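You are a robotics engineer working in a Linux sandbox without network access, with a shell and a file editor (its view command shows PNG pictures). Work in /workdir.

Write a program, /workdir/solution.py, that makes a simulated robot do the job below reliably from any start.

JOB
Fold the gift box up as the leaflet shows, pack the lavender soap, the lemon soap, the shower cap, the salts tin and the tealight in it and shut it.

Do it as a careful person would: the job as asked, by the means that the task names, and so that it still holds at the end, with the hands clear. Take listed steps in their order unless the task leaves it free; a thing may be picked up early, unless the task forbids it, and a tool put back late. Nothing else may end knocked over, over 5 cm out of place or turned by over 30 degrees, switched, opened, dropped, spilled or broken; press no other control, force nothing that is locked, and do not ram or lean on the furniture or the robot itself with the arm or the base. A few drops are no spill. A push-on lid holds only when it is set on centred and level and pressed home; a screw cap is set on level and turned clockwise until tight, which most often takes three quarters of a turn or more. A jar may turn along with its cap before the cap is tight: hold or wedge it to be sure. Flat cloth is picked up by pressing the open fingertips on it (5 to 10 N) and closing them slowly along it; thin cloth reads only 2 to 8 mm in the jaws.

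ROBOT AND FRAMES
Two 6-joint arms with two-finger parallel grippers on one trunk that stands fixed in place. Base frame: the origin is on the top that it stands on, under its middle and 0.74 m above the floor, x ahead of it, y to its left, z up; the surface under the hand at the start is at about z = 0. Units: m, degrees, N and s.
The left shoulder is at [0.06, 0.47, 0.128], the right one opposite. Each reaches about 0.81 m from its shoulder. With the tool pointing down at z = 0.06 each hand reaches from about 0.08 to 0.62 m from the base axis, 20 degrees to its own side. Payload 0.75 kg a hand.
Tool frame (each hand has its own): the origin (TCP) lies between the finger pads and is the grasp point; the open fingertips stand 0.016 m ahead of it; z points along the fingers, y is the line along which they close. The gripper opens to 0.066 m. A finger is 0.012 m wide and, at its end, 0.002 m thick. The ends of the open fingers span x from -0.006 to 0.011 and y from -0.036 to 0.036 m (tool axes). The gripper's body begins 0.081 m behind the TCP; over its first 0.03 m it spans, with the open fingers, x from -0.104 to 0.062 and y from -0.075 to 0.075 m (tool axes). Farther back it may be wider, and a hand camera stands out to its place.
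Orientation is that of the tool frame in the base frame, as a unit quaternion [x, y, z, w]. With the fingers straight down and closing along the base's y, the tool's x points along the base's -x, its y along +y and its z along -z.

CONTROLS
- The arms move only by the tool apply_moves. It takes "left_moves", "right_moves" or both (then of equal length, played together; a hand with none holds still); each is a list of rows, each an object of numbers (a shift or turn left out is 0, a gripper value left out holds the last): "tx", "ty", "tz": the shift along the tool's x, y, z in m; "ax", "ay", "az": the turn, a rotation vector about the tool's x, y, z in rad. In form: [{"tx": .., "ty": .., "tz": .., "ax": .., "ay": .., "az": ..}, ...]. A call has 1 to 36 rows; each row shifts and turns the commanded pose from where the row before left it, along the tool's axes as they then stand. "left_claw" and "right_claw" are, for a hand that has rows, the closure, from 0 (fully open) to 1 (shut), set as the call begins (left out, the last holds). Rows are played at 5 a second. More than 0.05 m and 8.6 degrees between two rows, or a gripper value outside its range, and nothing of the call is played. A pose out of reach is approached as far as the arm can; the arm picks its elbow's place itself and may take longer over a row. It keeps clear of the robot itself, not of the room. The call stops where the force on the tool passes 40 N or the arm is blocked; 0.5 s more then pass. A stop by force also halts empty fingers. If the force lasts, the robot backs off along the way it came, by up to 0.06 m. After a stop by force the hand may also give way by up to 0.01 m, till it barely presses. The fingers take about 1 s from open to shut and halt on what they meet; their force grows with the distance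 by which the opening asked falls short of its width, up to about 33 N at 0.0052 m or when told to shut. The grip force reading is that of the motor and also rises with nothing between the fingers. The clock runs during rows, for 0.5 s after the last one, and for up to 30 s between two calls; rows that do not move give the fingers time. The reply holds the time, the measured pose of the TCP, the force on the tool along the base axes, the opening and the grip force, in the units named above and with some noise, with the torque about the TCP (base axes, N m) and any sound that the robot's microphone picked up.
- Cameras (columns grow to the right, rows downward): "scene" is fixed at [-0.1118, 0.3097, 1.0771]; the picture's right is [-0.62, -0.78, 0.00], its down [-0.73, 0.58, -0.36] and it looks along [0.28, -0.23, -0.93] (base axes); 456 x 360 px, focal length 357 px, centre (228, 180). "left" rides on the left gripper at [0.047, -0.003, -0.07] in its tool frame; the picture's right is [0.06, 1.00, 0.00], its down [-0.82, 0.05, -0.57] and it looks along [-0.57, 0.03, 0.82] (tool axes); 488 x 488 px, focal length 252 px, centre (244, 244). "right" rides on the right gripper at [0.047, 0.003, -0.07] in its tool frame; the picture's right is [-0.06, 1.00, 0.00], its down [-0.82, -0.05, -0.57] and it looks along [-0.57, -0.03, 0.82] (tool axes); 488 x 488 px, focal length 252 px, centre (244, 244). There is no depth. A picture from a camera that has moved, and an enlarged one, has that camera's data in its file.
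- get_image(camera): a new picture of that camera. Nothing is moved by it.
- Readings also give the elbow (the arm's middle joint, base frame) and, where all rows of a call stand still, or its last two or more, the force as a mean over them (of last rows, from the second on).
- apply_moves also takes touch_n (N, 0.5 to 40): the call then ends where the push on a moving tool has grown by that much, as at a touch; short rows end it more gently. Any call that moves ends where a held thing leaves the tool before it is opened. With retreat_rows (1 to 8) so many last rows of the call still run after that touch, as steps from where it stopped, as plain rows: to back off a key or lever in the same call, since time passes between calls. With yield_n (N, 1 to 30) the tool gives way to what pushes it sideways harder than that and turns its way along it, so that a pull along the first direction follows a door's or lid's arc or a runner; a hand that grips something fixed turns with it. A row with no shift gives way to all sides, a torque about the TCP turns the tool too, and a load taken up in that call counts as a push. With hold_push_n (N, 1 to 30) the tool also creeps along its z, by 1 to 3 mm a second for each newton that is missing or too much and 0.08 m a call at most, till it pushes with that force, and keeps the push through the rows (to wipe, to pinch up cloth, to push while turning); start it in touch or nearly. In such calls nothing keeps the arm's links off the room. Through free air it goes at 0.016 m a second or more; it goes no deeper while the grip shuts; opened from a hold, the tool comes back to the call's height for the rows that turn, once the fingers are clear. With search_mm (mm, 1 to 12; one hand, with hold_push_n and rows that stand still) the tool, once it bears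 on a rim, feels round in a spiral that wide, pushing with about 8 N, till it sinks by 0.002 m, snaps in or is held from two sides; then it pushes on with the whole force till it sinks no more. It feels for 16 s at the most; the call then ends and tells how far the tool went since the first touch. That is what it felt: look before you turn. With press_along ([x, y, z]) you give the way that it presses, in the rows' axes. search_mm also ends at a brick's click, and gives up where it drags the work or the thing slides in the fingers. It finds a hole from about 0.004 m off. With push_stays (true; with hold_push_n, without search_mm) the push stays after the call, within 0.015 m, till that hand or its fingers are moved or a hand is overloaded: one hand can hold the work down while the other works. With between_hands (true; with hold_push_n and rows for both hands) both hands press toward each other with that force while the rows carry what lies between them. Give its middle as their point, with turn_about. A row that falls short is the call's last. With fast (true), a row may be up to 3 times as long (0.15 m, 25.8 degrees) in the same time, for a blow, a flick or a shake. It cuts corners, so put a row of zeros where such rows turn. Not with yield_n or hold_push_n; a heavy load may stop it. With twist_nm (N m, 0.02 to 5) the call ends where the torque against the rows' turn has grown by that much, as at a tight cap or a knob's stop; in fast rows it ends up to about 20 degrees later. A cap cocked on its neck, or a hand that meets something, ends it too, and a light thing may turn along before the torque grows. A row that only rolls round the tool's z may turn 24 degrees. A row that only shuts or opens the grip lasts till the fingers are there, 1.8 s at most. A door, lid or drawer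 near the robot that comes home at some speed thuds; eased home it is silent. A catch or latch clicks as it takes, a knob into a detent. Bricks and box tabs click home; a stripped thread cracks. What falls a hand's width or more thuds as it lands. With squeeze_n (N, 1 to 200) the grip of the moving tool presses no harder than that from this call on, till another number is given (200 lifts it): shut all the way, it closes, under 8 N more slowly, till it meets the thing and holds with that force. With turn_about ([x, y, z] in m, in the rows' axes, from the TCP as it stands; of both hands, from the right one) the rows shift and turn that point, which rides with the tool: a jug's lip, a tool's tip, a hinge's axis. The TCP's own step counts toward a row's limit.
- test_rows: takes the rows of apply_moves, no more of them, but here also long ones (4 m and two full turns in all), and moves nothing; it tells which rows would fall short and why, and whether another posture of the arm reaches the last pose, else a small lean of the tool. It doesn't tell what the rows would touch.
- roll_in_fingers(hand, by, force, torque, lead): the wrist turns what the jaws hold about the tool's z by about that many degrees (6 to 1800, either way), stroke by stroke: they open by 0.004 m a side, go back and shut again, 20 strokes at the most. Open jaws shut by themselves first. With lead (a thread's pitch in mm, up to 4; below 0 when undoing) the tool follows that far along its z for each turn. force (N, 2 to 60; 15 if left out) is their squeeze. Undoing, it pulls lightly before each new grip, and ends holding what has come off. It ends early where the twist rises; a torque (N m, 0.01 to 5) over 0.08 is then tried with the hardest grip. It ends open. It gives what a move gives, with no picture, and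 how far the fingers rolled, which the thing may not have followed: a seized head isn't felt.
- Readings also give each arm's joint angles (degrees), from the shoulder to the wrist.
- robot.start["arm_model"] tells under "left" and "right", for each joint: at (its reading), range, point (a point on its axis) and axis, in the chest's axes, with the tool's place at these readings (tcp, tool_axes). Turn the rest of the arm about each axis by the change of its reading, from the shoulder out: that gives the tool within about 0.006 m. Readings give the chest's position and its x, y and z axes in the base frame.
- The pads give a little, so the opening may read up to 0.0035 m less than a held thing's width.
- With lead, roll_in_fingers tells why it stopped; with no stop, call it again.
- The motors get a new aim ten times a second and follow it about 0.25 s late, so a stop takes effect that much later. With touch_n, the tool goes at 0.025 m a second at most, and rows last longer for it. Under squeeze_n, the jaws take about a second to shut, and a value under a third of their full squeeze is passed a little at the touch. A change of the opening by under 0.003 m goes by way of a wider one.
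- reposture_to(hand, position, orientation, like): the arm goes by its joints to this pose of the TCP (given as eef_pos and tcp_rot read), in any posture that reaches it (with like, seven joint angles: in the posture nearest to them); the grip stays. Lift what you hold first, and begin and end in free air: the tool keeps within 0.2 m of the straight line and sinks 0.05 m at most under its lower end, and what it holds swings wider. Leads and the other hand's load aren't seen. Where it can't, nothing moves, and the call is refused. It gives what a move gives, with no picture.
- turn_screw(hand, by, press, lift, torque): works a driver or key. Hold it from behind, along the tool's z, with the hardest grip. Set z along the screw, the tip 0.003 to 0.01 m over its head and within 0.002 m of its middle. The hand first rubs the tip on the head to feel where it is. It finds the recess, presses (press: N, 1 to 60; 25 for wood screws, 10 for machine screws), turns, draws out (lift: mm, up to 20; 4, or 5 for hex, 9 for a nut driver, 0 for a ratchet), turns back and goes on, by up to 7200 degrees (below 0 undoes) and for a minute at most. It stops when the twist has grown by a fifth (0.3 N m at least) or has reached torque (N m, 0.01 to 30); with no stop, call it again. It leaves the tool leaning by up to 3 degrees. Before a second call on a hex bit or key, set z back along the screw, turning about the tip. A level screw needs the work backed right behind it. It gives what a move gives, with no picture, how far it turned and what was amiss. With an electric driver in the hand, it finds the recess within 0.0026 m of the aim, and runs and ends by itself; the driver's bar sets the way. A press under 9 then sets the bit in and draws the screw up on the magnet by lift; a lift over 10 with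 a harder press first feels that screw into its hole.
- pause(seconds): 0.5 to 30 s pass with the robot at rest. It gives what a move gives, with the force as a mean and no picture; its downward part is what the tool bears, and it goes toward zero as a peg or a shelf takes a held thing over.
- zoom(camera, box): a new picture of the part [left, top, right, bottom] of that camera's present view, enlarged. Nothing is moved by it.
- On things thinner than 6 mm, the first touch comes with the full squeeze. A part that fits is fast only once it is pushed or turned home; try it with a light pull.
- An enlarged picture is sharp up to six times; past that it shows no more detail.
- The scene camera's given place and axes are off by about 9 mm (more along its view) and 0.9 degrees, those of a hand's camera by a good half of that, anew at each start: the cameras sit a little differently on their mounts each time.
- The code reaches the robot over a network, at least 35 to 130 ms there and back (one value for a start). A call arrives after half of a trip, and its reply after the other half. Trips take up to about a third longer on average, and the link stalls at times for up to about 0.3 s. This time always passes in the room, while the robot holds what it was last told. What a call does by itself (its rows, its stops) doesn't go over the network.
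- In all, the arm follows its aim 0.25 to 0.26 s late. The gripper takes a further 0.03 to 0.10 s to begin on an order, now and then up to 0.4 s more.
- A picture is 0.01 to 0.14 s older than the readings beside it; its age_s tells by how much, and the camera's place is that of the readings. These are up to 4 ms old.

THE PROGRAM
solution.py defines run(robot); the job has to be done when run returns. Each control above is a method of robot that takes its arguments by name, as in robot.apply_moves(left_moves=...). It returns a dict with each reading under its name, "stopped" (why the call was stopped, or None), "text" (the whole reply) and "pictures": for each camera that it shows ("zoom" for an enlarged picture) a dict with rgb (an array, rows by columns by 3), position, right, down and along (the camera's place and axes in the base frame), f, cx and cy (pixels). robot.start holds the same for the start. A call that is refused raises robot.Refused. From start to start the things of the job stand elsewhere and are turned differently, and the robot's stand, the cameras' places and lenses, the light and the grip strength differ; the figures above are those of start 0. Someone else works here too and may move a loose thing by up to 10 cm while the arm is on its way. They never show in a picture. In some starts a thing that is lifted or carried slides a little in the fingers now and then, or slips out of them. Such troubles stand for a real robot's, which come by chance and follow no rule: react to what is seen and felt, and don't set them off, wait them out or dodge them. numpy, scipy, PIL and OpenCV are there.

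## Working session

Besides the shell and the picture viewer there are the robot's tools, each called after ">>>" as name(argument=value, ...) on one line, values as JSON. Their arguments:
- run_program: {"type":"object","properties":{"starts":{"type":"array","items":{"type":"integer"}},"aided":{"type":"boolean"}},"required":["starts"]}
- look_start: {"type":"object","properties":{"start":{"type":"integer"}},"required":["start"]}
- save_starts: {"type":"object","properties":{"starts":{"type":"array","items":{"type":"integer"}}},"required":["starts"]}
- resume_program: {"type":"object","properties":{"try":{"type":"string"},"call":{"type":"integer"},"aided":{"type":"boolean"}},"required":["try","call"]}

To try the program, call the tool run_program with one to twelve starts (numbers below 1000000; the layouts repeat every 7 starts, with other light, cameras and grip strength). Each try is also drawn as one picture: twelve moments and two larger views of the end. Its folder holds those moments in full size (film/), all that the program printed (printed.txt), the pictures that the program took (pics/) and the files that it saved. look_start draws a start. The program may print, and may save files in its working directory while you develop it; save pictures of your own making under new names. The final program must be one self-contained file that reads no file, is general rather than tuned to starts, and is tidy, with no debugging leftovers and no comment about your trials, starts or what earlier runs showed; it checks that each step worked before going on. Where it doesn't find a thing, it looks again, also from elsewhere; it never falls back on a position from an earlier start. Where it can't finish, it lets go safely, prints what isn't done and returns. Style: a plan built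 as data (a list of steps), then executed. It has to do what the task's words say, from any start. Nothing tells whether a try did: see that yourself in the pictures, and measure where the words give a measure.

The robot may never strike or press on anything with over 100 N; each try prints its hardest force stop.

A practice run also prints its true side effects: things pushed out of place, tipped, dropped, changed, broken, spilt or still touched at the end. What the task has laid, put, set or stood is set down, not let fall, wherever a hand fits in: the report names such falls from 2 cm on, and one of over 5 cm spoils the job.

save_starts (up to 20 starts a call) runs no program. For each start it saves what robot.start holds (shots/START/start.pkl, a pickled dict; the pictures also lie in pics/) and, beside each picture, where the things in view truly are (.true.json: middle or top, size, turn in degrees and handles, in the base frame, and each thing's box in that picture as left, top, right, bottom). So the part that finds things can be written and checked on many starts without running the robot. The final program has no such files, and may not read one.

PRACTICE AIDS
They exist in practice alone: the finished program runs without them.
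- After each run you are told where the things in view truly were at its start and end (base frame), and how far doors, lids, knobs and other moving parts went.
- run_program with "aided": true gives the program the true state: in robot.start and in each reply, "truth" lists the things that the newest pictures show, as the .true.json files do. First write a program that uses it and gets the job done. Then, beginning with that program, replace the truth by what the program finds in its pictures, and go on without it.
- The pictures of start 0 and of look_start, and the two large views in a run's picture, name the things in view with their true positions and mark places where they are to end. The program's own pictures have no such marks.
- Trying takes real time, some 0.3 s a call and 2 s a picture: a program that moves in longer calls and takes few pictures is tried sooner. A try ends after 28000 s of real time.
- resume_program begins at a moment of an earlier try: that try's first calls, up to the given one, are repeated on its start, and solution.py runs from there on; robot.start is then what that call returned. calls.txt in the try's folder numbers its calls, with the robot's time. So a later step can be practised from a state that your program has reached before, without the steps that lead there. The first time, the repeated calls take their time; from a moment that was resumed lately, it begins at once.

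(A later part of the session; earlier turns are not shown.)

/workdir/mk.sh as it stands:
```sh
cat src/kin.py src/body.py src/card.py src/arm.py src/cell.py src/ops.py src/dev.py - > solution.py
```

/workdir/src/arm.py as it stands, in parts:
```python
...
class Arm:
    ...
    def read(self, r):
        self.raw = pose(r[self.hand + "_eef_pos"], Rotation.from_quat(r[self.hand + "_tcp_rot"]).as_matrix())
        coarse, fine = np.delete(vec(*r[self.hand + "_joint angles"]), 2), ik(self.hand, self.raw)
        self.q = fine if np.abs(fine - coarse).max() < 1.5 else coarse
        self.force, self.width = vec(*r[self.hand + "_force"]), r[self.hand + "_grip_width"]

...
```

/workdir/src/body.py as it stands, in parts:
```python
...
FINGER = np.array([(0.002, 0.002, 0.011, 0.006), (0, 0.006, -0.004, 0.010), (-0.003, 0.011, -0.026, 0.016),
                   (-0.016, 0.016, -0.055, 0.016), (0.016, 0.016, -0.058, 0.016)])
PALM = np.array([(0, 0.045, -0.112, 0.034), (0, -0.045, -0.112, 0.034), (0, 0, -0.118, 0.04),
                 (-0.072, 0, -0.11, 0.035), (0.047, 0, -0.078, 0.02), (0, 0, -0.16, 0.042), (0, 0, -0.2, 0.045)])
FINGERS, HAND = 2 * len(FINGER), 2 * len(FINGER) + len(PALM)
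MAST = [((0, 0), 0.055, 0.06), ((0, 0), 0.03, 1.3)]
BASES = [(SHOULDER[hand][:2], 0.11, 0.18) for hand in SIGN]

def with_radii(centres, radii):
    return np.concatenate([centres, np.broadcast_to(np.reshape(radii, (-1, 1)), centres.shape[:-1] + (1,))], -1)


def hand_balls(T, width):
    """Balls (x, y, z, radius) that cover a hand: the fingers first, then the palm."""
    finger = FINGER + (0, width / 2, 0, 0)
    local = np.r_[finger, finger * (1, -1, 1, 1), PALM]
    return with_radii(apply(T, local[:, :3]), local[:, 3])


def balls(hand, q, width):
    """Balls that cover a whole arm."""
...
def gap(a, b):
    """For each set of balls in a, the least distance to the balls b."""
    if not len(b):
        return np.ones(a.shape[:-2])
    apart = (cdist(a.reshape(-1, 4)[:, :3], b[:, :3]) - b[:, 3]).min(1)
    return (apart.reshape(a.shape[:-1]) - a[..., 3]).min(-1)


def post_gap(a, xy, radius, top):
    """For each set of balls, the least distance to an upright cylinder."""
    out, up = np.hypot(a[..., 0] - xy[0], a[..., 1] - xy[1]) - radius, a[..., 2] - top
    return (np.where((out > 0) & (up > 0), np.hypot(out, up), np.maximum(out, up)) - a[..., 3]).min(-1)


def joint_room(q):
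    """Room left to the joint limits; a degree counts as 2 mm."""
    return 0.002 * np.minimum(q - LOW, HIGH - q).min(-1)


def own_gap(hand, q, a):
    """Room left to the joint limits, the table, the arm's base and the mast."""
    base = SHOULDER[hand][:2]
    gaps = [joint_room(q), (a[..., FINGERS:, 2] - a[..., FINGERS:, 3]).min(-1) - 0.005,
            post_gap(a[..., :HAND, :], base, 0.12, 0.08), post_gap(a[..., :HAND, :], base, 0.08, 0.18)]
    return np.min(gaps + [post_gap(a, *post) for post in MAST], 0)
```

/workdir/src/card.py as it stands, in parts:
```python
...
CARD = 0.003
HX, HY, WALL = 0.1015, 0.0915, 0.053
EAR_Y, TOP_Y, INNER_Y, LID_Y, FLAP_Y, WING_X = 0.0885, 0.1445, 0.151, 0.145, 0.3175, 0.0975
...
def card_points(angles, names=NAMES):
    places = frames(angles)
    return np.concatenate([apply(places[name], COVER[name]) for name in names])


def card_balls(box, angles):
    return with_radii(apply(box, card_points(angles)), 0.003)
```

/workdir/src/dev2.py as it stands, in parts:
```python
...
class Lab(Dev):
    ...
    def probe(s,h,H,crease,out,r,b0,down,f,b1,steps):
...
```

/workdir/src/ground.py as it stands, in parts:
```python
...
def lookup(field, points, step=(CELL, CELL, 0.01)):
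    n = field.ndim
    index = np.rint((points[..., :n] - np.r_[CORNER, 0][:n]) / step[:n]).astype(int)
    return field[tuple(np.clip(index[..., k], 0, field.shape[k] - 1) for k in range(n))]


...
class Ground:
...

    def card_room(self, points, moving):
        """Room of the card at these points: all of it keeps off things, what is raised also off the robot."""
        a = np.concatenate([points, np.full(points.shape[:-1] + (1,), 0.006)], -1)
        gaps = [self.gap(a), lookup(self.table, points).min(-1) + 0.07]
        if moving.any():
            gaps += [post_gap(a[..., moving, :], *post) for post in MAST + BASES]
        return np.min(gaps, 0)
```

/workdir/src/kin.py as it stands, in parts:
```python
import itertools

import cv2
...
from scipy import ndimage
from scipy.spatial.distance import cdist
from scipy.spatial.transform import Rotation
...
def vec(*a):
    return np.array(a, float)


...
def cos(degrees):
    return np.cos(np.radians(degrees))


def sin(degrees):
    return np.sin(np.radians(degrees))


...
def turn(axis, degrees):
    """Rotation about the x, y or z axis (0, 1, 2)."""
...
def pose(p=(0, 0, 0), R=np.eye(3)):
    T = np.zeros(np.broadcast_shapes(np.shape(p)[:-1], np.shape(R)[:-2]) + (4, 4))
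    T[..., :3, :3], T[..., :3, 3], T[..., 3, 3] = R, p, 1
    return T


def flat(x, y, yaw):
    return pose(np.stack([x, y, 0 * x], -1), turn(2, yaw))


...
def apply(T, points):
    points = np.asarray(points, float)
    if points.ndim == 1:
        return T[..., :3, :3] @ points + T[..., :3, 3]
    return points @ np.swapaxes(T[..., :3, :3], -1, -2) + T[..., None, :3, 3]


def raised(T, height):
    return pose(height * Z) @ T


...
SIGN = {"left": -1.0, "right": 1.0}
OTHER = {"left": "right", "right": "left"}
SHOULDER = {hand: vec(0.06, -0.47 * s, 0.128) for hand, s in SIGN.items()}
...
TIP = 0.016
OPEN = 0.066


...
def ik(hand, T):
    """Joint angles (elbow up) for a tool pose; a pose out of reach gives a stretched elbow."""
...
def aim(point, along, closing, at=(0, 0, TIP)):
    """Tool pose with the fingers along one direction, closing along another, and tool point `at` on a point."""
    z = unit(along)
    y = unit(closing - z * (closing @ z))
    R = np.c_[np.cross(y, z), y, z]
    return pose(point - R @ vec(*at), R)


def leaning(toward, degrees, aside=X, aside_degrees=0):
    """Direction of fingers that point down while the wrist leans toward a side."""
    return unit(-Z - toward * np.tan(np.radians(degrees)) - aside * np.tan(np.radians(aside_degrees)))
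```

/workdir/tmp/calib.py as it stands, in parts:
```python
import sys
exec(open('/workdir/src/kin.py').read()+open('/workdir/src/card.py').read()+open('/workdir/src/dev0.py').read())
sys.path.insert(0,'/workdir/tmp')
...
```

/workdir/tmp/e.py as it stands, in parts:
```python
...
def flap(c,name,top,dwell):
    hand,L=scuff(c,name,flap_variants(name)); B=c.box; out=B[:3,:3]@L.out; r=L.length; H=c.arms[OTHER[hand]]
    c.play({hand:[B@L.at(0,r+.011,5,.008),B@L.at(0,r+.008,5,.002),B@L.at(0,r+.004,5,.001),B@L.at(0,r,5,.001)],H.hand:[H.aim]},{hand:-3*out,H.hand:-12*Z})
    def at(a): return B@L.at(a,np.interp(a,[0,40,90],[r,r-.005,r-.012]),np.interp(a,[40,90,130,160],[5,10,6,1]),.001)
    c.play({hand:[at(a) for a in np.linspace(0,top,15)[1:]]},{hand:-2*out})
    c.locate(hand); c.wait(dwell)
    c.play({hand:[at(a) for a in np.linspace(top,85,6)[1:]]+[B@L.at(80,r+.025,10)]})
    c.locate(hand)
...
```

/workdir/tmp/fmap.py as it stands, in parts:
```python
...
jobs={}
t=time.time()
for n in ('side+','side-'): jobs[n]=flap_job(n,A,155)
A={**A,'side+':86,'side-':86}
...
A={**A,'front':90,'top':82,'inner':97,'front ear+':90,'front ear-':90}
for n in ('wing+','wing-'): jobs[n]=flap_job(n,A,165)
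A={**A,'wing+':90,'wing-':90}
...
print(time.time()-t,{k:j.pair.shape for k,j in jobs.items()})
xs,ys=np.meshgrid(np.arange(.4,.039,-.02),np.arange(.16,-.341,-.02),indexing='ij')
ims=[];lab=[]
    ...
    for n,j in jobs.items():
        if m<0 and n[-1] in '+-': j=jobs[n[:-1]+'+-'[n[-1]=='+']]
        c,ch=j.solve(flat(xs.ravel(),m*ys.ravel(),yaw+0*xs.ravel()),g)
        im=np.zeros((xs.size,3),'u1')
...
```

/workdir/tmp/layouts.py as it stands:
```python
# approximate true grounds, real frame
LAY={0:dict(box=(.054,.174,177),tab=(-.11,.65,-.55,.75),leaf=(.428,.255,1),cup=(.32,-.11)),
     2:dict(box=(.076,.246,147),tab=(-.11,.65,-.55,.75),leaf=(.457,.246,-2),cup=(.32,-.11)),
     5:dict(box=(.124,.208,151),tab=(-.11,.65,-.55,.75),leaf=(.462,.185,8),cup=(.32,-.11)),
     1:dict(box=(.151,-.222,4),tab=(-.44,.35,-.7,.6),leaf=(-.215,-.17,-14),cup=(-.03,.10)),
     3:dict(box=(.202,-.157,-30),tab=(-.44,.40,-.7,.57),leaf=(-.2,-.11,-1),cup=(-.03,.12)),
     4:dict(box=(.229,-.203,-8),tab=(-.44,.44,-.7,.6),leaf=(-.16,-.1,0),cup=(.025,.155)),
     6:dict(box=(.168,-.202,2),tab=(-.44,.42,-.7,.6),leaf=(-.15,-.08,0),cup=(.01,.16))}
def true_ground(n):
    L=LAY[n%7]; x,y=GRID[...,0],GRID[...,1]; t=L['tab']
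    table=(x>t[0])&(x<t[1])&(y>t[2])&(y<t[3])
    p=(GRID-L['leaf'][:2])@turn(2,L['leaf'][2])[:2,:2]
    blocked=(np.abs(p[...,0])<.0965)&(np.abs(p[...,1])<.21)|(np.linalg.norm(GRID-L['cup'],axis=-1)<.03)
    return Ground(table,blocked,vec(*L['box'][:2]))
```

View /workdir/tmp/a.png

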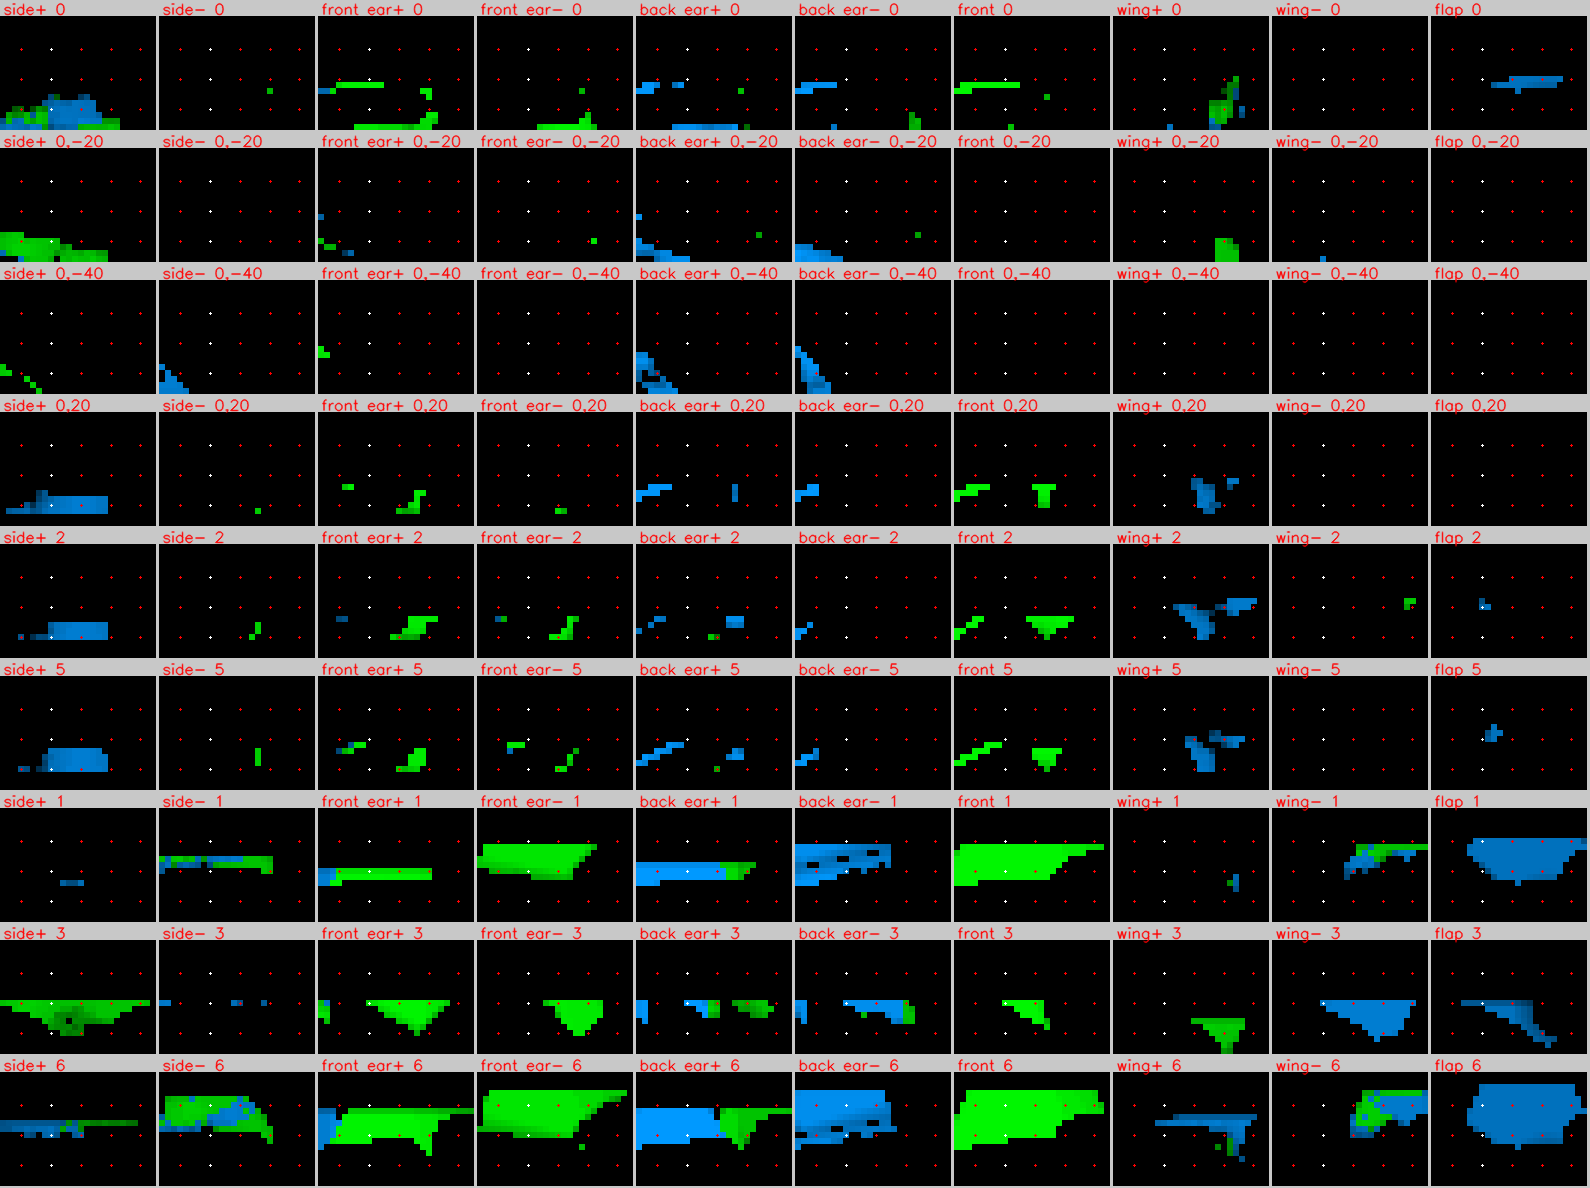

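```bash
cd /workdir; grep -l "test_rows" -r runs/*/calls.txt | head; for f in $(grep -l "test_rows" -r runs/*/calls.txt | head -3); do d=$(dirname $f); head -c 1500 $d/printed.txt; ls $d | head; done
```

```text
runs/004_start4/calls.txt
runs/016_start4/calls.txt
runs/020_start4/calls.txt
runs/028_start4/calls.txt
t 2.7 err [-0.4 -4.8  0.6] [-0.8021  0.     -0.2292] [-1.7, -2.5, -1.3] None []
  real 1.4651975631713867
t 3.7 err [-0.9 -3.5  0.6] [-0.8021  0.      0.    ] [-2.1, -2.3, -1.2] None []
  real 0.6991190910339355
t 4.8 err [-0.7 -3.3  0.8] [-0.8021 -0.1146  0.    ] [-1.3, -2.8, -1.8] None []
  real 0.6944372653961182
t 5.8 err [-0.5 -3.1  1. ] [-0.8021 -0.1146  0.    ] [-2.2, -2.5, -1.2] None []
  real 0.6957573890686035
t 7.0 err [2.3 0.1 6.8] [-0.2292 -0.573   0.1146] [0.7, 0.1, 1.7] None []
  real 1.5526440143585205
t 8.0 err [ 2.4 -0.1  5.3] [-0.2292 -0.573   0.1146] [-0.9, 0.7, 3.0] None []
  real 0.8844659328460693
t 9.2 err [  0.5  -0.9 -11. ] [-1.7187  0.6875 -0.1146] [0.8, -0.3, -3.1] None []
  real 0.910438060760498
t 10.2 err [ 0.6 -0.7 -9.3] [-1.7187  0.6875 -0.1146] [0.9, 1.3, -2.3] None []
  real 0.6849720478057861
t 12.2 err [-0.6 -1.9 -2.4] [-0.9167 -0.4584  0.    ] [-0.9, -6.2, -2.4] None []
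  real 1.2961375713348389
t 13.3 err [-0.4 -0.9 -1.7] [-0.8021 -0.5729  0.    ] [-1.7, -7.0, -2.8] None []
  real 1.4500670433044434
t 15.4 err [ 0.9  2.7 -3.6] [-1.375   0.1146  0.    ] [2.2, 3.6, 2.0] None []
  real 2.1672213077545166
t 16.4 err [ 1.3  1.2 -3.2] [-1.375   0.1146 -0.1146] [2.6, 3.2, 2.0] None []
  real 1.0813217163085938
t: 16.4
left_eef_pos: [0.3427, 0.4804, 0.3257]
left_tcp_rot: [-0.001, 1.0, 0.003, -0.004]
left_force: [-0.5, -0.4, -0.8]
left_mean force: [-0.46, -0.1, -0.21]
left_ft_torque: [0.06, -0.03, -0.04]
left_grip_width: 0.066
left_gripper_force:calls.txt
film.png
log.pkl
printed.txt
solution.py
calls.txt
film.png
log.txt
printed.txt
solution.py
calls.txt
film.png
printed.txt
probe.pkl
solution.py
```

```bash
cd /workdir; tail -25 runs/020_start4/solution.py; cat runs/020_start4/printed.txt | cut -c1-400 | head -20; tail -12 runs/028_start4/solution.py; cut -c1-500 runs/028_start4/printed.txt | head -8;  cut -c1-300 runs/016_start4/log.txt | head -20
```

```text
        s.travel(h,vec(.3,.3*m,.16),rz(-50*m)@DOWN)
import re
def run(robot):
    d=Dev(robot); a=d.arm['right']; rng=np.random.default_rng(0); out=[]
    while len(out)<150:
        mast=len(out)%2
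        c=vec(0,0,0) if mast else vec(.06,-.47,0)
        ang=rng.uniform(-110,40) if mast else rng.uniform(20,110)
        u=rz(ang)@X; z=rng.choice([.016,.04,.08,.15,.25],p=[.4,.2,.2,.1,.1])
        R=expm(np.radians(rng.uniform(0,42))*(rz(rng.uniform(0,360))@X))@rz(rng.uniform(0,360))@DOWN
        p0=c+u*(.24 if mast else .3)+UP*z
        q1=ik('right',p0,R)
        if q1 is None or np.any(q1<LOW+8) or np.any(q1>HIGH-8) or q1[4]<12 or abs(q1[3])>100: continue
        hi=ik('right',p0+UP*.15,R)
        if hi is None: continue
        path=[fk('right',a.q+(hi-a.q)*k/9) for k in range(1,10)]+[(p0,R)]+[(p0-u*.008*k,R) for k in range(1,27)]
        rows=[];cur=a.command
        for P in path: rows+=rows_between(*cur,*P,n=1); cur=P
        try: t=robot.test_rows(right_moves=rows)['text']
        except robot.Refused as e: say('refused',e); continue
        m=re.search(r'\(row (\d+): ([^;]*);',t)
        if not m: out.append((mast,None,path[-1],None)); continue
        k=int(m.group(1))
        out.append((mast,k,path[k-1],m.group(2)))
    pickle.dump(out,open('probe.pkl','wb'))
            d=unit(rng.normal(size=3)+(0,-SIGN[mov],0)); path=np.array([pose(d*s)@T for s in np.linspace(.3,0,33)])
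            q=ik(mov,path); a=balls(mov,q,.066); g=gap(a,S.balls); last=np.argmax(g<-.01)
            if g[0]<.09 or last==0 or own_gap(mov,q,a)[:last+1].min()<.01 or abs(q[0]-M.q).max()>150: continue
            way=list(fk(mov,M.q+(q[0]-M.q)*np.array([1/3,2/3])[:,None]))+list(path[:last+1]); rows=[]; P=M.command
            for W in way:
                st=np.linalg.inv(P)@W; rows.append(dict(zip(ROW,map(float,np.r_[st[:3,3],logm(st[:3,:3])])))); P=W
            n+=1
            try: r=robot.test_rows(**{mov+'_moves':rows})
            except robot.Refused as e: say('ref',e); continue
            data.append((mov,S.q.copy(),S.width,M.width,np.array(way),r['text']))
    pickle.dump(data,open('probe.pkl','wb'))
    for d in data[:4]: say(d[-1])
{'right': (array([0. , 0. , 0.1]),)} right hand would fall short: row 11, 12 (row 11: the arm would meet the robot's body; short by 0.023 m and 3.0 degrees; no clear posture reaches the last pose from here) ['stopped', 'right hand would fall short', 'pictures']
{'right': (array([ 0.  , -0.08,  0.02]),)} right hand would fall short: row 12 (row 12: the arm would meet the robot's body; short by 0.034 m and 5.0 degrees; no clear posture reaches the last pose from here; it does with the tool turned by [0.0, -30.0, 0.0] degrees about the base axes) 
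{'right': (array([ 0.  , -0.15,  0.02]),)} every row is in reach 
{'right': (array([ 0.15, -0.36,  0.02]),)} right hand would fall short: row 11, 12 (row 11: the arm would meet the robot's body; short by 0.019 m and 0.0 degrees; no clear posture reaches the last pose from here) 
{'right': (array([ 0.15, -0.36,  0.02]),)} right hand would fall short: row 10, 11, 12 (row 10: the arm would meet the robot's body; short by 0.004 m and 0.0 degrees; no clear posture reaches the last pose from here) 
{'right': (array([ 0.2 , -0.36,  0.02]),)} every row is in reach 
{'right': (array([ 0.2 , -0.36,  0.02]),)} right hand would fall short: row 12 (row 12: the arm would meet the robot's body; short by 0.015 m and 2.0 degrees; no clear posture reaches the last pose from here; it does with the tool turned by [-15.0, 0.0, 0.0] degrees about the base axes) 
{'right': (array([ 0.1 , -0.36,  0.02]),)} right hand would fall short: row 9, 10, 11, 12 (row 9: the arm would meet the robot's body; short by 0.009 m and 0.0 degrees; no clear posture reaches the last pose from here) 
{'right': (array([ 0.2 , -0.05,  0.02]),), 'left': (array([0.2 , 0.05, 0.02]),)} left hand would fall short: row 12 (row 12: the arm would meet the other arm; short by 0.015 m and 3.0 degrees; another posture of the arm reaches the last pose)
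right hand would fall short: row 12 (row 12: the arm would meet the other arm; short by 0.022 m and 4.0 degrees; another posture of the arm reaches the last pose) 
{'right': (array([ 0.2 , -0.09,  0.02]),), 'left': (array([0.2 , 0.09, 0.02]),)} every row is in reach 
{'right': (array([ 0.2 , -0.06,  0.02]),), 'left': (array([0.2 , 0.06, 0.02]),)} every row is in reach 
```

```bash
cd /workdir; cat > tmp/t.py <<'EOF'
import pickle
exec(''.join(open(f'/workdir/src/{n}.py').read() for n in ('kin','body','card')))
out=pickle.load(open('runs/020_start4/probe.pkl','rb'))
for m in (1,0):
    r=[]
    for mast,k,(p,R),why in out:
        if mast==m and k and k>11 and 'body' in why:
            q=ik('right',pose(p,R)); a=balls('right',q,.066)
            base=SHOULDER['right'][:2]
            g=[post_gap(a,*MAST[0]),post_gap(a,*MAST[1])] if m else [post_gap(a[:HAND],base,.12,.08),post_gap(a[:HAND],base,.08,.18)]
            r.append(min(g))
    print(m,np.sort(np.round(np.array(r)*1000).astype(int)))
EOF
python3 tmp/t.py
```

```text
1 [-46 -45 -45 -44 -43 -42 -40 -38 -37 -32 -32 -30 -29 -24 -22 -21 -20 -20
 -19 -19 -18 -18 -18 -17 -17 -17 -16 -15 -15 -14 -14 -14 -14 -14 -13 -13
 -13 -13 -12 -12 -12 -11 -11 -11 -11 -10 -10  -9  -9  -9  -8  -7  -7  -7
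  -6  -6  -5  -5  -2  -2  -2  -2  -2]
0 [-51 -43 -35 -31 -29 -28 -27 -24 -23 -22 -22 -21 -20 -20 -20 -20 -20 -19
 -19 -17 -16 -16 -16 -14 -14 -14 -14 -13 -13 -12 -12 -12 -12 -12 -11 -11
 -11 -11 -10 -10 -10 -10 -10  -9  -9  -9  -8  -8  -8  -7  -7  -7  -6  -6
  -4  -2  -2   0   1]
```

```bash
cd /workdir
python3 - <<'EOF'
s=open('src/body.py').read()
s=s.replace("""    finger = FINGER + (0, width / 2, 0, 0)
    local = np.r_[finger, finger * (1, -1, 1, 1), PALM]
    return with_radii(apply(T, local[:, :3]), local[:, 3])
""","""    local = np.r_[FINGER, FINGER * (1, -1, 1, 1), PALM]
    spread = np.r_[[Y] * len(FINGER), [-Y] * len(FINGER), 0 * PALM[:, :3]] * np.asarray(width)[..., None, None] / 2
    return with_radii(apply(T, local[:, :3] + spread), local[:, 3])
""")
s=s.replace("""def post_gap(""","""def point_gap(a, points):
    \"\"\"For each set of balls, the least distance to some points, up to 5 cm.\"\"\"
    if not len(points):
        return np.ones(a.shape[:-2])
    return (np.minimum(cKDTree(points).query(a[..., :3], distance_upper_bound=0.1)[0], 0.1) - a[..., 3]).min(-1)


def post_gap(""")
open('src/body.py','w').write(s)
s=open('src/kin.py').read()
s=s.replace("from scipy.spatial.distance","from scipy.spatial import cKDTree\nfrom scipy.spatial.distance")
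s=s.replace("import itertools\n","import functools\nimport itertools\n")
open('src/kin.py','w').write(s)
EOF
cat > src/jobs.py <<'EOF'


# ---------------------------------------------------------------- what each step asks of the hands
class Option:
    """One way for a hand to do its part: key poses in the box frame, and the line that it works on."""

    def __init__(self, keys, cost=0.0, line=np.nan, **details):
        self.keys, self.cost, self.line = np.array(keys), cost, line
        self.__dict__.update(details)


class Part:
    """All options of one hand in a job, and the jaws' opening at each key pose."""

    def __init__(self, options, widths):
        self.options, self.widths = options, np.r_[widths[0], widths]
        keys = np.array([o.keys for o in options])
        self.keys = np.concatenate([raised(keys[:, :1], 0.035), keys], 1)
        self.balls = hand_balls(self.keys, self.widths)
        self.cost, self.line = np.array([(o.cost, o.line) for o in options]).T

    def only(self, good):
        return Part([o for o, keep in zip(self.options, good) if keep], self.widths[1:])

    def costs(self, hand, boxes, ground):
        """For each box pose and option: what it costs this hand, infinite where it cannot."""
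        costs = np.full((len(boxes), len(self.options)), np.inf)
        wrists = apply(boxes, self.keys[:, 1, :3, 3] - 0.2 * self.keys[:, 1, :3, 2])
        near = np.argwhere(np.linalg.norm(wrists - SHOULDER[hand], axis=-1) < 0.605)
        for chunk in np.array_split(near, len(near) * len(self.widths) // 2000 + 1):
            q = ik(hand, boxes[chunk[:, 0], None] @ self.keys[chunk[:, 1]])
            good = (joint_room(q).min(-1) > 0) & (np.abs(np.diff(q, axis=1)).max((1, 2), initial=0) < 120)
            a = balls(hand, q[good], self.widths)
            room = np.minimum(own_gap(hand, q[good], a), ground.gap(a) - 0.004).min(1)
            room = np.minimum(room, lookup(ground.table, a[:, 1, [0, FINGERS // 2]]).min(-1))
            costs[tuple(chunk[good].T)] = np.where(room > 0, 100 * np.maximum(0.015 - room, 0), np.inf)
        return costs + self.cost

    def arm(self, hand, box, option):
        """Balls that cover the arm at the key poses of an option."""
        return balls(hand, ik(hand, box @ self.keys[option]), self.widths).reshape(-1, 4)


class Job:
    """A working hand and a helping hand at the card, which passes through the given shapes."""

    def __init__(self, work, hold, shapes):
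        points = np.concatenate([card_points(angles) for angles in shapes])
        self.card = thinned(points)
        hold = hold.only(point_gap(hold.balls, points[points[:, 2] > 0.008]).min(1) > 0.005)
        off = np.nan_to_num(np.abs(work.line[:, None] - hold.line))
        pair = np.full(off.shape, np.inf)
        for k, a in enumerate(work.balls):
            near = np.flatnonzero(off[k] < 0.031)
            apart = gap(hold.balls[near, 1], a.reshape(-1, 4))
            pair[k, near] = np.where(apart > 0.014, 60 * np.maximum(0.03 - apart, 0) + 20 * off[k, near], np.inf)
        useful = np.isfinite(pair).any(0)
        self.work, self.hold, self.pair = work, hold.only(useful), pair[:, useful]

    def solve(self, boxes, ground):
        """For each box pose the least cost, with the working hand and the two options that give it."""
        best, choice = np.full(len(boxes), np.inf), [None] * len(boxes)
        room = ground.card_room(boxes, self.card)
        for hand in SIGN:
            where = np.flatnonzero(room > 0)
            work = self.work.costs(hand, boxes[where], ground)
            where, work = where[np.isfinite(work).any(1)], work[np.isfinite(work).any(1)]
            for k, works, holds in zip(where, work, self.hold.costs(OTHER[hand], boxes[where], ground)):
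                table = works[:, None] + holds + self.pair + 100 * max(0.012 - room[k], 0)
                for _ in range(3):
                    w, h = np.unravel_index(table.argmin(), table.shape)
                    if table[w, h] >= best[k]:
                        break
                    arms = self.work.arm(hand, boxes[k], w), self.hold.arm(OTHER[hand], boxes[k], h)
                    if gap(*arms) > 0.012:
                        best[k], choice[k] = table[w, h], (hand, w, h)
                    table[w, h] = np.inf
        return best, choice


def make_presses():
    """Poses of shut fingers that stand on the origin, upright or leaning, and what each costs."""
    for heading, tilt in [(0, 0)] + list(itertools.product(range(0, 360, 45), (18, 34))):
        for roll in (0, 90, 180, 270):
            T = aim(np.zeros(3), leaning(turn(2, heading) @ X, tilt), turn(2, heading + roll) @ X)
            corners = apply(T, [(x, y, TIP) for x in (-0.006, 0.009) for y in (-0.002, 0.002)])
            yield raised(T, -corners[:, 2].min()), tilt / 60


PRESSES = list(make_presses())


def pressing(spots, across=None):
    """Ways to set the shut fingertips on one of these spots; the first spots are the better ones."""
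    return Part([Option([pose(spot) @ T], 0.02 * rank + cost, np.nan if across is None else spot @ across)
                 for rank, spot in enumerate(np.array(spots)) for T, cost in PRESSES], [0])


class Lever:
    """Poses of a hand whose outer finger works on a flap that lies beyond a crease."""

    def __init__(self, crease, out, length, roll, aside=0):
        self.crease, self.out, self.length, self.roll, self.aside = vec(*crease, 0), out, length, roll, aside
        self.along = np.cross(Z, out)
        self.line = self.crease @ self.along

    def finger(self, out, height, tilt, width=OPEN):
        point = self.crease + out * self.out + (height + 0.0055 * sin(abs(self.aside))) * Z
        return aim(point, leaning(self.out, tilt, self.along, self.aside), self.roll * self.out,
                   (0.002, self.roll * width / 2, TIP))

    def rim(self, angle, more=0.0, height=0.0):
        """The fingertip at the flap's cut edge."""
        radius = self.length + more
        return self.finger(radius * cos(angle), radius * sin(angle) + height, 5)

    def face(self, angle, width=NARROW):
        """The fingertip on the flap's outer face."""
        radius = self.length - np.interp(angle, (0, 40, 90), (0, 0.005, 0.012))
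        return self.finger(radius * cos(angle), radius * sin(angle) + 0.001,
                           np.interp(angle, (30, 90, 150), (5, 15, 28)), width)


def flap_job(name, angles, top):
    """Raise a side, a wing or the lid's flap."""
    s = -1 if name.endswith("-") else 1
    if name.startswith("side"):
        out, length, places = s * X, WALL, [(s * HX, y) for y in (0, 0.035, -0.035, 0.07, -0.07)]
        spots = [(-s * x, y, CARD) for x in (0.065, 0.02) for y in (0, 0.025, -0.025, 0.05, -0.05, 0.075, -0.075)]
    elif name.startswith("wing"):
        out, length, places = s * X, 0.0444, [(s * WING_X, y) for y in (0.245, 0.212, 0.28)]
        spots = [(-s * x, y, CARD) for x in (0.065, 0.02) for y in (0.235, 0.21, 0.26, 0.185, 0.295)]
    else:
        out, length, places = Y, 0.044, [(x, FLAP_Y) for x in (0, 0.035, -0.035)]
        spots = [(x, y, CARD) for y in (0.2, 0.16) for x in (0, 0.03, -0.03, 0.06, -0.06)]
    levers = [Lever(place, out, length, roll, aside) for place in places for roll in (1, -1) for aside in (0, 20, -20)]
    works = [Option([v.rim(0, 0.012), v.face(35, OPEN), v.face(90), v.face(top)],
                    0.05 * (k // 6) + abs(v.aside) / 25, v.line, lever=v) for k, v in enumerate(levers)]
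    return Job(Part(works, [OPEN, OPEN, NARROW, NARROW]), pressing(spots, np.cross(Z, out)),
               [{**angles, name: a} for a in (0, 20, 55, 90, top)])


def ear_pose(name, angle, roll, side=86.0):
    """An upright hand that holds an ear by its upper edge."""
    s, t = (-1 if name.endswith("-") else 1), (-1 if name.startswith("front") else 1)
    along = vec(-s * sin(angle), t * cos(angle), 0)
    root = vec(s * (HX + 0.037 * cos(side) / sin(side)), t * EAR_Y, 0.037)
    return aim(root + 0.046 * along, -Z, roll * np.cross(Z, along), (0.002, 0, TIP))


def ear_job(name, angles, top):
    works = [Option([ear_pose(name, a, roll) for a in np.linspace(0, top, 6)], roll=roll) for roll in (1, -1)]
    spots = [(x, y, CARD) for y in (-0.06, 0, 0.06, -0.12, 0.12) for x in (-0.065, -0.02, 0.02, 0.065)]
    return Job(Part(works, [NARROW] + [0] * 5), pressing(spots), [{**angles, name: a} for a in (0, 45, 90, top)])


def front_job(name, angles, top):
    works = []
    for x, roll in itertools.product((0, -0.022, 0.022), (1, -1)):
        edge, wall = Lever((x, -INNER_Y), -Y, 0.0515, roll), Lever((x, -HY), -Y, 0, roll)
        keys = [edge.rim(0, 0.012), wall.finger(0.046, 0.02, -20, 0), wall.finger(0.03, 0.06, -8, 0),
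                wall.finger(0, 0.042, 8), wall.finger(0.105, 0.05, 26, 0.045), wall.finger(0, 0.041, 26, 0.045),
                wall.finger(0, 0.008, -8, 0)]
        works.append(Option(keys, 5 * abs(x), wall.line, lever=edge, wall=wall))
    spots = [(x, y, CARD) for y in (0.03, 0.055, 0.115) for x in (0, -0.022, 0.022)]
    shapes = [angles] + [{**angles, "front": f, "top": t} for f, t in ((0, 20), (0, 90), (45, 55), (87, 55), (90, 150))]
    return Job(Part(works, [OPEN, 0, 0, OPEN, 0.045, 0.045, 0]), pressing(spots, X), shapes)
EOF
python3 - <<'EOF'
s=open('/workdir/src/kin.py').read()
s=s.replace("OPEN = 0.066\n","OPEN, NARROW = 0.066, 0.026\n")
open('/workdir/src/kin.py','w').write(s)
s=open('/workdir/src/card.py').read()
s=s.replace("""def card_balls(""","""def thinned(points, step=0.02):
    \"\"\"Of the points in each cell of a grid, the one farthest from the box's long axis.\"\"\"
    points = points[np.argsort(-np.abs(points[:, 0]) - 0.3 * np.abs(points[:, 1]))]
    cells = np.rint(points / step + (0, 0, 0.1)).astype(int) @ (1, 100, 10000)
    return points[np.unique(cells, return_index=True)[1]]


def card_balls(""")
open('/workdir/src/card.py','w').write(s)
s=open('/workdir/src/ground.py').read()
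s=s[:s.index("    def card_room")]+'''    def card_room(self, boxes, card):
        """For each box pose, the room of the card: all of it keeps off things, what is raised also off the robot."""
        rooms = []
        for chunk in np.array_split(boxes, len(boxes) // 100 + 1):
            a = with_radii(apply(chunk, card), 0.004)
            gaps = [self.gap(a), lookup(self.table, a).min(-1) + 0.07]
            if (card[:, 2] > 0.008).any():
                gaps += [post_gap(a[:, card[:, 2] > 0.008], *post) for post in MAST + BASES]
            rooms.append(np.min(gaps, 0))
        return np.concatenate(rooms)
'''
open('/workdir/src/ground.py','w').write(s)
s=open('/workdir/tmp/fmap.py').read()
s=s.replace("for n in ('side+','side-'): jobs[n]=flap_job(n,A,155)","for n in ('side+','side-'): jobs[n]=flap_job(n,A,155); second[n]=flap_job(n,{'side'+'+-'[n[-1]=='+']:86},155)")
s=s.replace("for n in ('wing+','wing-'): jobs[n]=flap_job(n,A,165)","for n in ('wing+','wing-'): jobs[n]=flap_job(n,A,165); second[n]=flap_job(n,{**A,'wing'+'+-'[n[-1]=='+']:90},165)")
s=s.replace("jobs={}\n","jobs={}; second={}\n")
s=s.replace("""        if m<0 and n[-1] in '+-': j=jobs[n[:-1]+'+-'[n[-1]=='+']]
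""","""        real=n[:-1]+'+-'[n[-1]=='+'] if m<0 and n[-1] in '+-' else n
        j=second[real] if n in('side-','wing-') else jobs[real]
""")
open('/workdir/tmp/fmap.py','w').write(s)
EOF
time python3 tmp/fmap.py 0 0,-15 0,15 2 2,-25 5,-25 1 3,30
```

```text
5.792972564697266 {'side+': (30, 656), 'side-': (30, 656), 'front ear+': (2, 292), 'front ear-': (2, 292), 'back ear+': (2, 292), 'back ear-': (2, 292), 'front': (6, 153), 'wing+': (18, 436), 'wing-': (18, 436), 'flap': (18, 322)}
real	1m12.191s
user	1m0.841s
sys	0m7.265s
```

View /workdir/tmp/a.png

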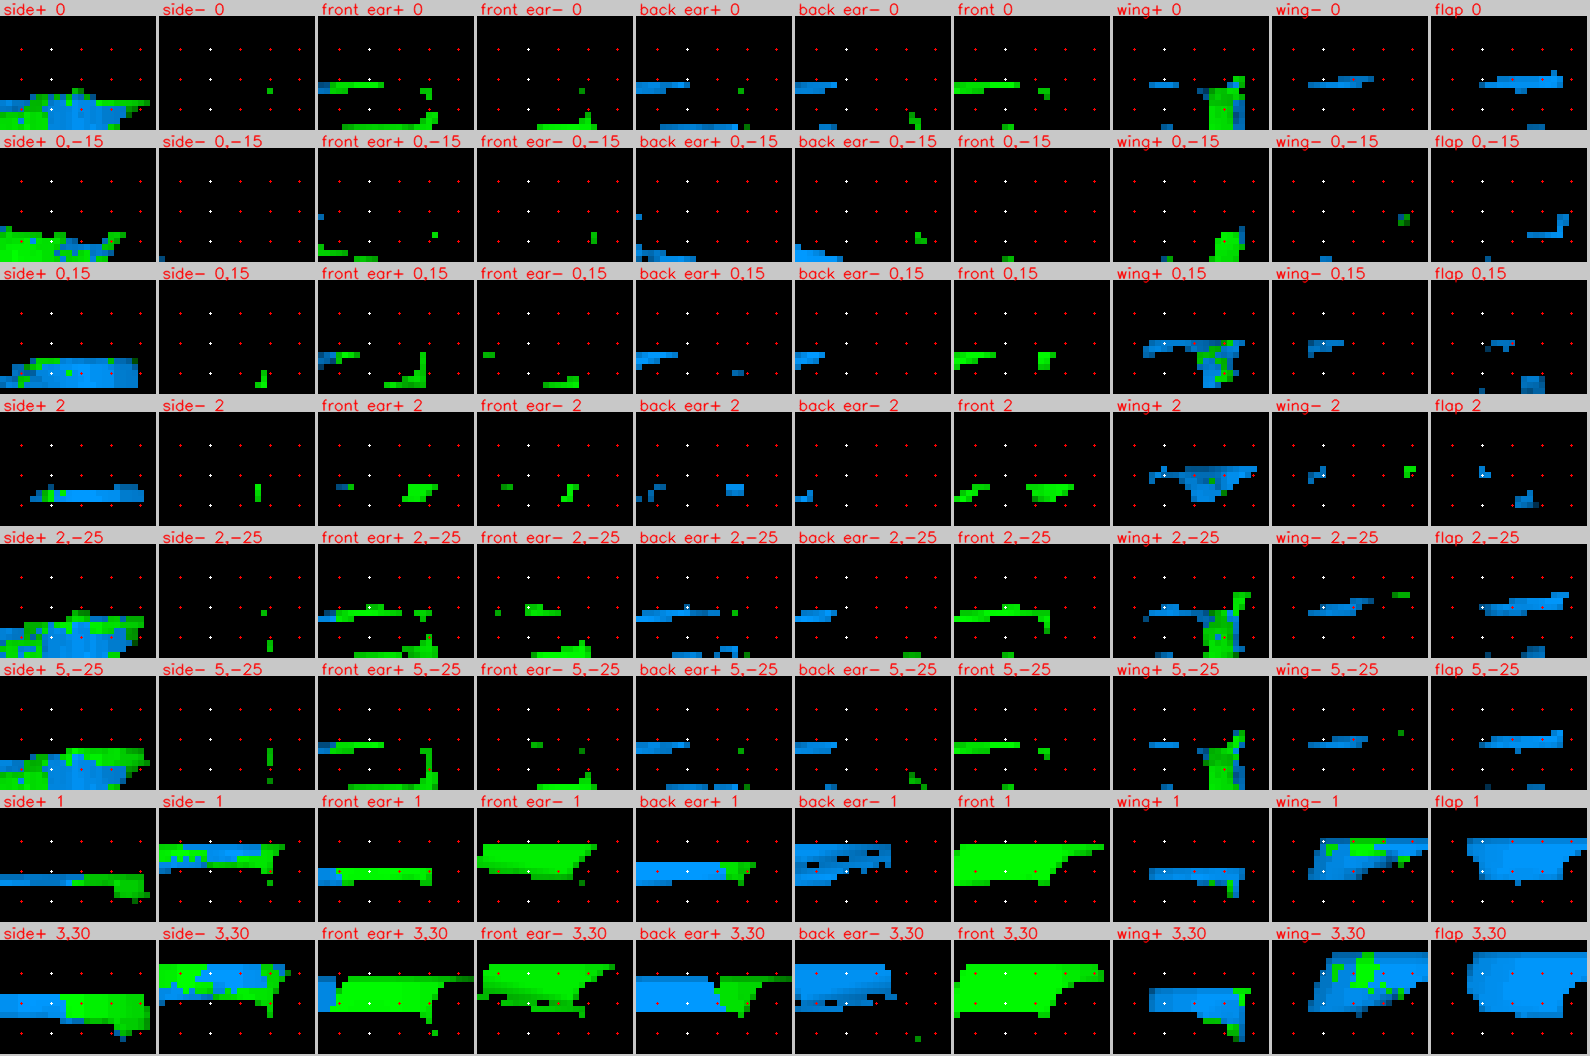

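```bash
cd /workdir; python3 - <<'EOF'
s=open('/workdir/src/ground.py').read()
s=s[:s.index("    def card_room")]+'''    def card_cost(self, boxes, card, slack=0.0):
        """What each box pose costs: the card keeps off things and on the table, and what is raised off the robot."""
        costs, high = [], card[:, 2] > 0.008
        for chunk in np.array_split(boxes, len(boxes) // 100 + 1):
            a = with_radii(apply(chunk, card), 0.002)
            room = np.minimum(self.gap(a), lookup(self.table, a).min(-1) + 0.07)
            cost = 20 * np.maximum(-np.min([post_gap(a, xy, plate, 0.02) for xy, plate, _ in STANDS], 0), 0)
            for xy, plate, column in STANDS if high.any() else []:
                room = np.minimum(room, post_gap(a[:, high], xy, column, 1))
                cost += 60 * np.maximum(-post_gap(a[:, high], xy, plate, 0.02), 0)
            costs.append(np.where(room > -slack, cost + 100 * np.maximum(0.012 - room, 0), np.inf))
        return np.concatenate(costs)
'''
open('/workdir/src/ground.py','w').write(s)
s=open('/workdir/src/body.py').read()
s=s.replace("BASES = [(SHOULDER[hand][:2], 0.11, 0.18) for hand in SIGN]","STANDS = [((0, 0), 0.055, 0.03)] + [(SHOULDER[hand][:2], 0.11, 0.075) for hand in SIGN]")
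open('/workdir/src/body.py','w').write(s)
s=open('/workdir/src/jobs.py').read()
s=s.replace("room = ground.card_room(boxes, self.card)","card = ground.card_cost(boxes, self.card, slack)").replace("np.flatnonzero(room > 0)\n            work","np.flatnonzero(np.isfinite(card))\n            work").replace("self.pair + 100 * max(0.012 - room[k], 0)","self.pair + card[k]")
s=s.replace("def solve(self, boxes, ground):","def solve(self, boxes, ground, slack=0.0):").replace("def costs(self, hand, boxes, ground):","def costs(self, hand, boxes, ground, slack=0.0):")
s=s.replace("boxes[where], ground)","boxes[where], ground, slack)").replace("np.where(room > 0, 100","np.where(room > -slack, 100")
open('/workdir/src/jobs.py','w').write(s)
EOF
cat > tmp/fmap2.py <<'EOF'
src=open('tmp/fmap.py').read(); exec(src[:src.index("xs,ys=np.meshgrid")])
xs,ys,yw=[a.ravel() for a in np.meshgrid(np.arange(.08,.3,.01),np.arange(-.28,.1,.02),np.arange(-30,61,7.5),indexing='ij')]
for L in map(int,sys.argv[1].split(',')):
    g=true_ground(L); m=-1 if L in(0,2,5) else 1
    for n in sys.argv[2].split(','):
        real=n[:-1]+'+-'[n[-1]=='+'] if m<0 and n[-1] in '+-' else n
        j=second[real] if n in('side-','wing-') else jobs[real]
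        t=time.time(); c,ch=j.solve(flat(xs,m*ys,yw if m>0 else 180-yw),g); o=np.argsort(c)
        print(L,n,'t%.0f'%(time.time()-t),np.isfinite(c).sum(),(c<3).sum(),' '.join('(%.2f %.2f %d:%.1f%s)'%(xs[k],ys[k],yw[k],c[k],ch[k][0][0]) for k in o[:10:2] if ch[k]))
EOF
python3 tmp/fmap2.py 0,2,5 "side-,front ear-,back ear-,front ear+,back ear+,front,wing-,flap"
```

```text
2.0400938987731934 {'side+': (30, 656), 'side-': (30, 656), 'front ear+': (2, 292), 'front ear-': (2, 292), 'back ear+': (2, 292), 'back ear-': (2, 292), 'front': (6, 153), 'wing+': (18, 436), 'wing-': (18, 436), 'flap': (18, 322)}
0 side- t2 256 250 (0.12 -0.14 37:0.6l) (0.12 -0.16 30:0.7l) (0.14 -0.18 15:0.7l) (0.08 -0.18 22:0.7l) (0.13 -0.18 15:0.7l)
0 front ear- t2 214 210 (0.19 -0.04 7:0.3l) (0.17 -0.02 15:0.3l) (0.18 -0.06 7:0.4l) (0.18 -0.04 7:0.5l) (0.18 -0.02 7:0.6l)
0 back ear- t1 124 119 (0.18 0.06 7:0.4r) (0.17 0.08 15:0.4r) (0.16 0.08 15:0.4r) (0.15 0.08 7:0.4r) (0.15 0.08 15:0.5r)
0 front ear+ t4 505 494 (0.17 -0.06 7:0.1l) (0.17 0.00 0:0.2l) (0.16 0.00 -7:0.2l) (0.16 0.00 0:0.3l) (0.16 -0.02 0:0.3l)
0 back ear+ t3 318 308 (0.17 0.00 15:0.1r) (0.17 -0.02 15:0.1r) (0.17 -0.08 7:0.1r) (0.16 -0.02 7:0.2r) (0.17 -0.10 7:0.2r)
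0 front t3 393 385 (0.19 -0.02 7:0.1l) (0.17 -0.02 15:0.1l) (0.17 -0.02 0:0.1l) (0.17 -0.04 7:0.1l) (0.18 0.00 7:0.1l)
0 wing- t4 546 467 (0.17 -0.08 7:0.4r) (0.17 -0.06 0:0.4r) (0.16 -0.06 -7:0.4r) (0.18 -0.08 7:0.4r) (0.18 -0.06 7:0.4r)
0 flap t8 806 767 (0.20 -0.26 7:0.1r) (0.20 -0.26 0:0.1r) (0.19 -0.26 0:0.1r) (0.19 -0.24 7:0.1r) (0.18 -0.22 0:0.1r)
2 side- t3 357 343 (0.13 -0.14 37:0.4l) (0.12 -0.14 37:0.6l) (0.08 -0.16 22:0.7l) (0.15 -0.14 37:0.7l) (0.12 -0.16 30:0.7l)
2 front ear- t5 320 316 (0.19 -0.02 7:0.3l) (0.19 0.00 15:0.3l) (0.19 -0.08 15:0.3l) (0.19 -0.04 15:0.3l) (0.18 0.00 15:0.3l)
2 back ear- t3 136 130 (0.18 0.06 7:0.4r) (0.17 0.08 7:0.4r) (0.16 0.08 15:0.4r) (0.16 0.08 7:0.4r) (0.15 0.08 15:0.5r)
2 front ear+ t11 695 682 (0.18 -0.04 15:0.1l) (0.17 -0.06 7:0.1l) (0.17 0.00 0:0.2l) (0.18 -0.02 7:0.2l) (0.19 -0.02 7:0.2l)
2 back ear+ t9 440 423 (0.18 0.00 15:0.1r) (0.18 -0.02 15:0.1r) (0.17 0.00 7:0.1r) (0.17 -0.02 15:0.1r) (0.18 -0.02 22:0.1r)
2 front t9 620 612 (0.18 0.00 7:0.1l) (0.18 0.00 22:0.1l) (0.17 -0.02 7:0.1l) (0.17 -0.04 7:0.1l) (0.17 0.00 0:0.1l)
2 wing- t10 677 587 (0.11 -0.24 -30:0.3r) (0.17 -0.06 7:0.4r) (0.17 -0.06 0:0.4r) (0.15 -0.08 -7:0.4r) (0.18 -0.08 7:0.4r)
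2 flap t18 925 884 (0.22 -0.22 7:0.1r) (0.22 -0.24 7:0.1r) (0.20 -0.26 7:0.1r) (0.20 -0.28 -7:0.1r) (0.17 -0.26 0:0.1r)
5 side- t7 342 325 (0.13 -0.14 37:0.4l) (0.12 -0.14 37:0.6l) (0.13 -0.12 37:0.7l) (0.12 -0.16 30:0.7l) (0.08 -0.16 22:0.7l)
5 front ear- t6 345 341 (0.19 0.00 15:0.3l) (0.19 0.00 22:0.3l) (0.19 -0.02 15:0.3l) (0.19 -0.04 7:0.3l) (0.19 -0.04 15:0.3l)
5 back ear- t3 151 143 (0.18 0.06 7:0.4r) (0.17 0.08 15:0.4r) (0.16 0.08 15:0.4r) (0.16 0.08 7:0.4r) (0.15 0.08 15:0.5r)
5 front ear+ t12 686 674 (0.18 -0.04 15:0.1l) (0.19 -0.06 15:0.1l) (0.19 -0.02 15:0.1l) (0.19 0.00 22:0.1l) (0.18 -0.02 22:0.1l)
5 back ear+ t10 453 431 (0.19 0.00 15:0.1r) (0.19 -0.02 22:0.1r) (0.18 -0.04 15:0.1r) (0.18 0.00 22:0.1r) (0.17 -0.02 15:0.1r)
5 front t10 588 580 (0.19 -0.02 7:0.1l) (0.18 0.00 15:0.1l) (0.18 0.00 22:0.1l) (0.18 -0.06 7:0.1l) (0.18 -0.02 7:0.1l)
5 wing- t12 713 621 (0.12 -0.26 -30:0.2r) (0.17 -0.06 0:0.4r) (0.19 -0.06 15:0.4r) (0.18 -0.08 7:0.4r) (0.18 -0.06 0:0.4r)
5 flap t21 971 930 (0.22 -0.04 30:0.1r) (0.22 -0.06 30:0.1r) (0.18 -0.20 0:0.1r) (0.18 -0.22 0:0.1r) (0.19 -0.28 -7:0.1r)
```

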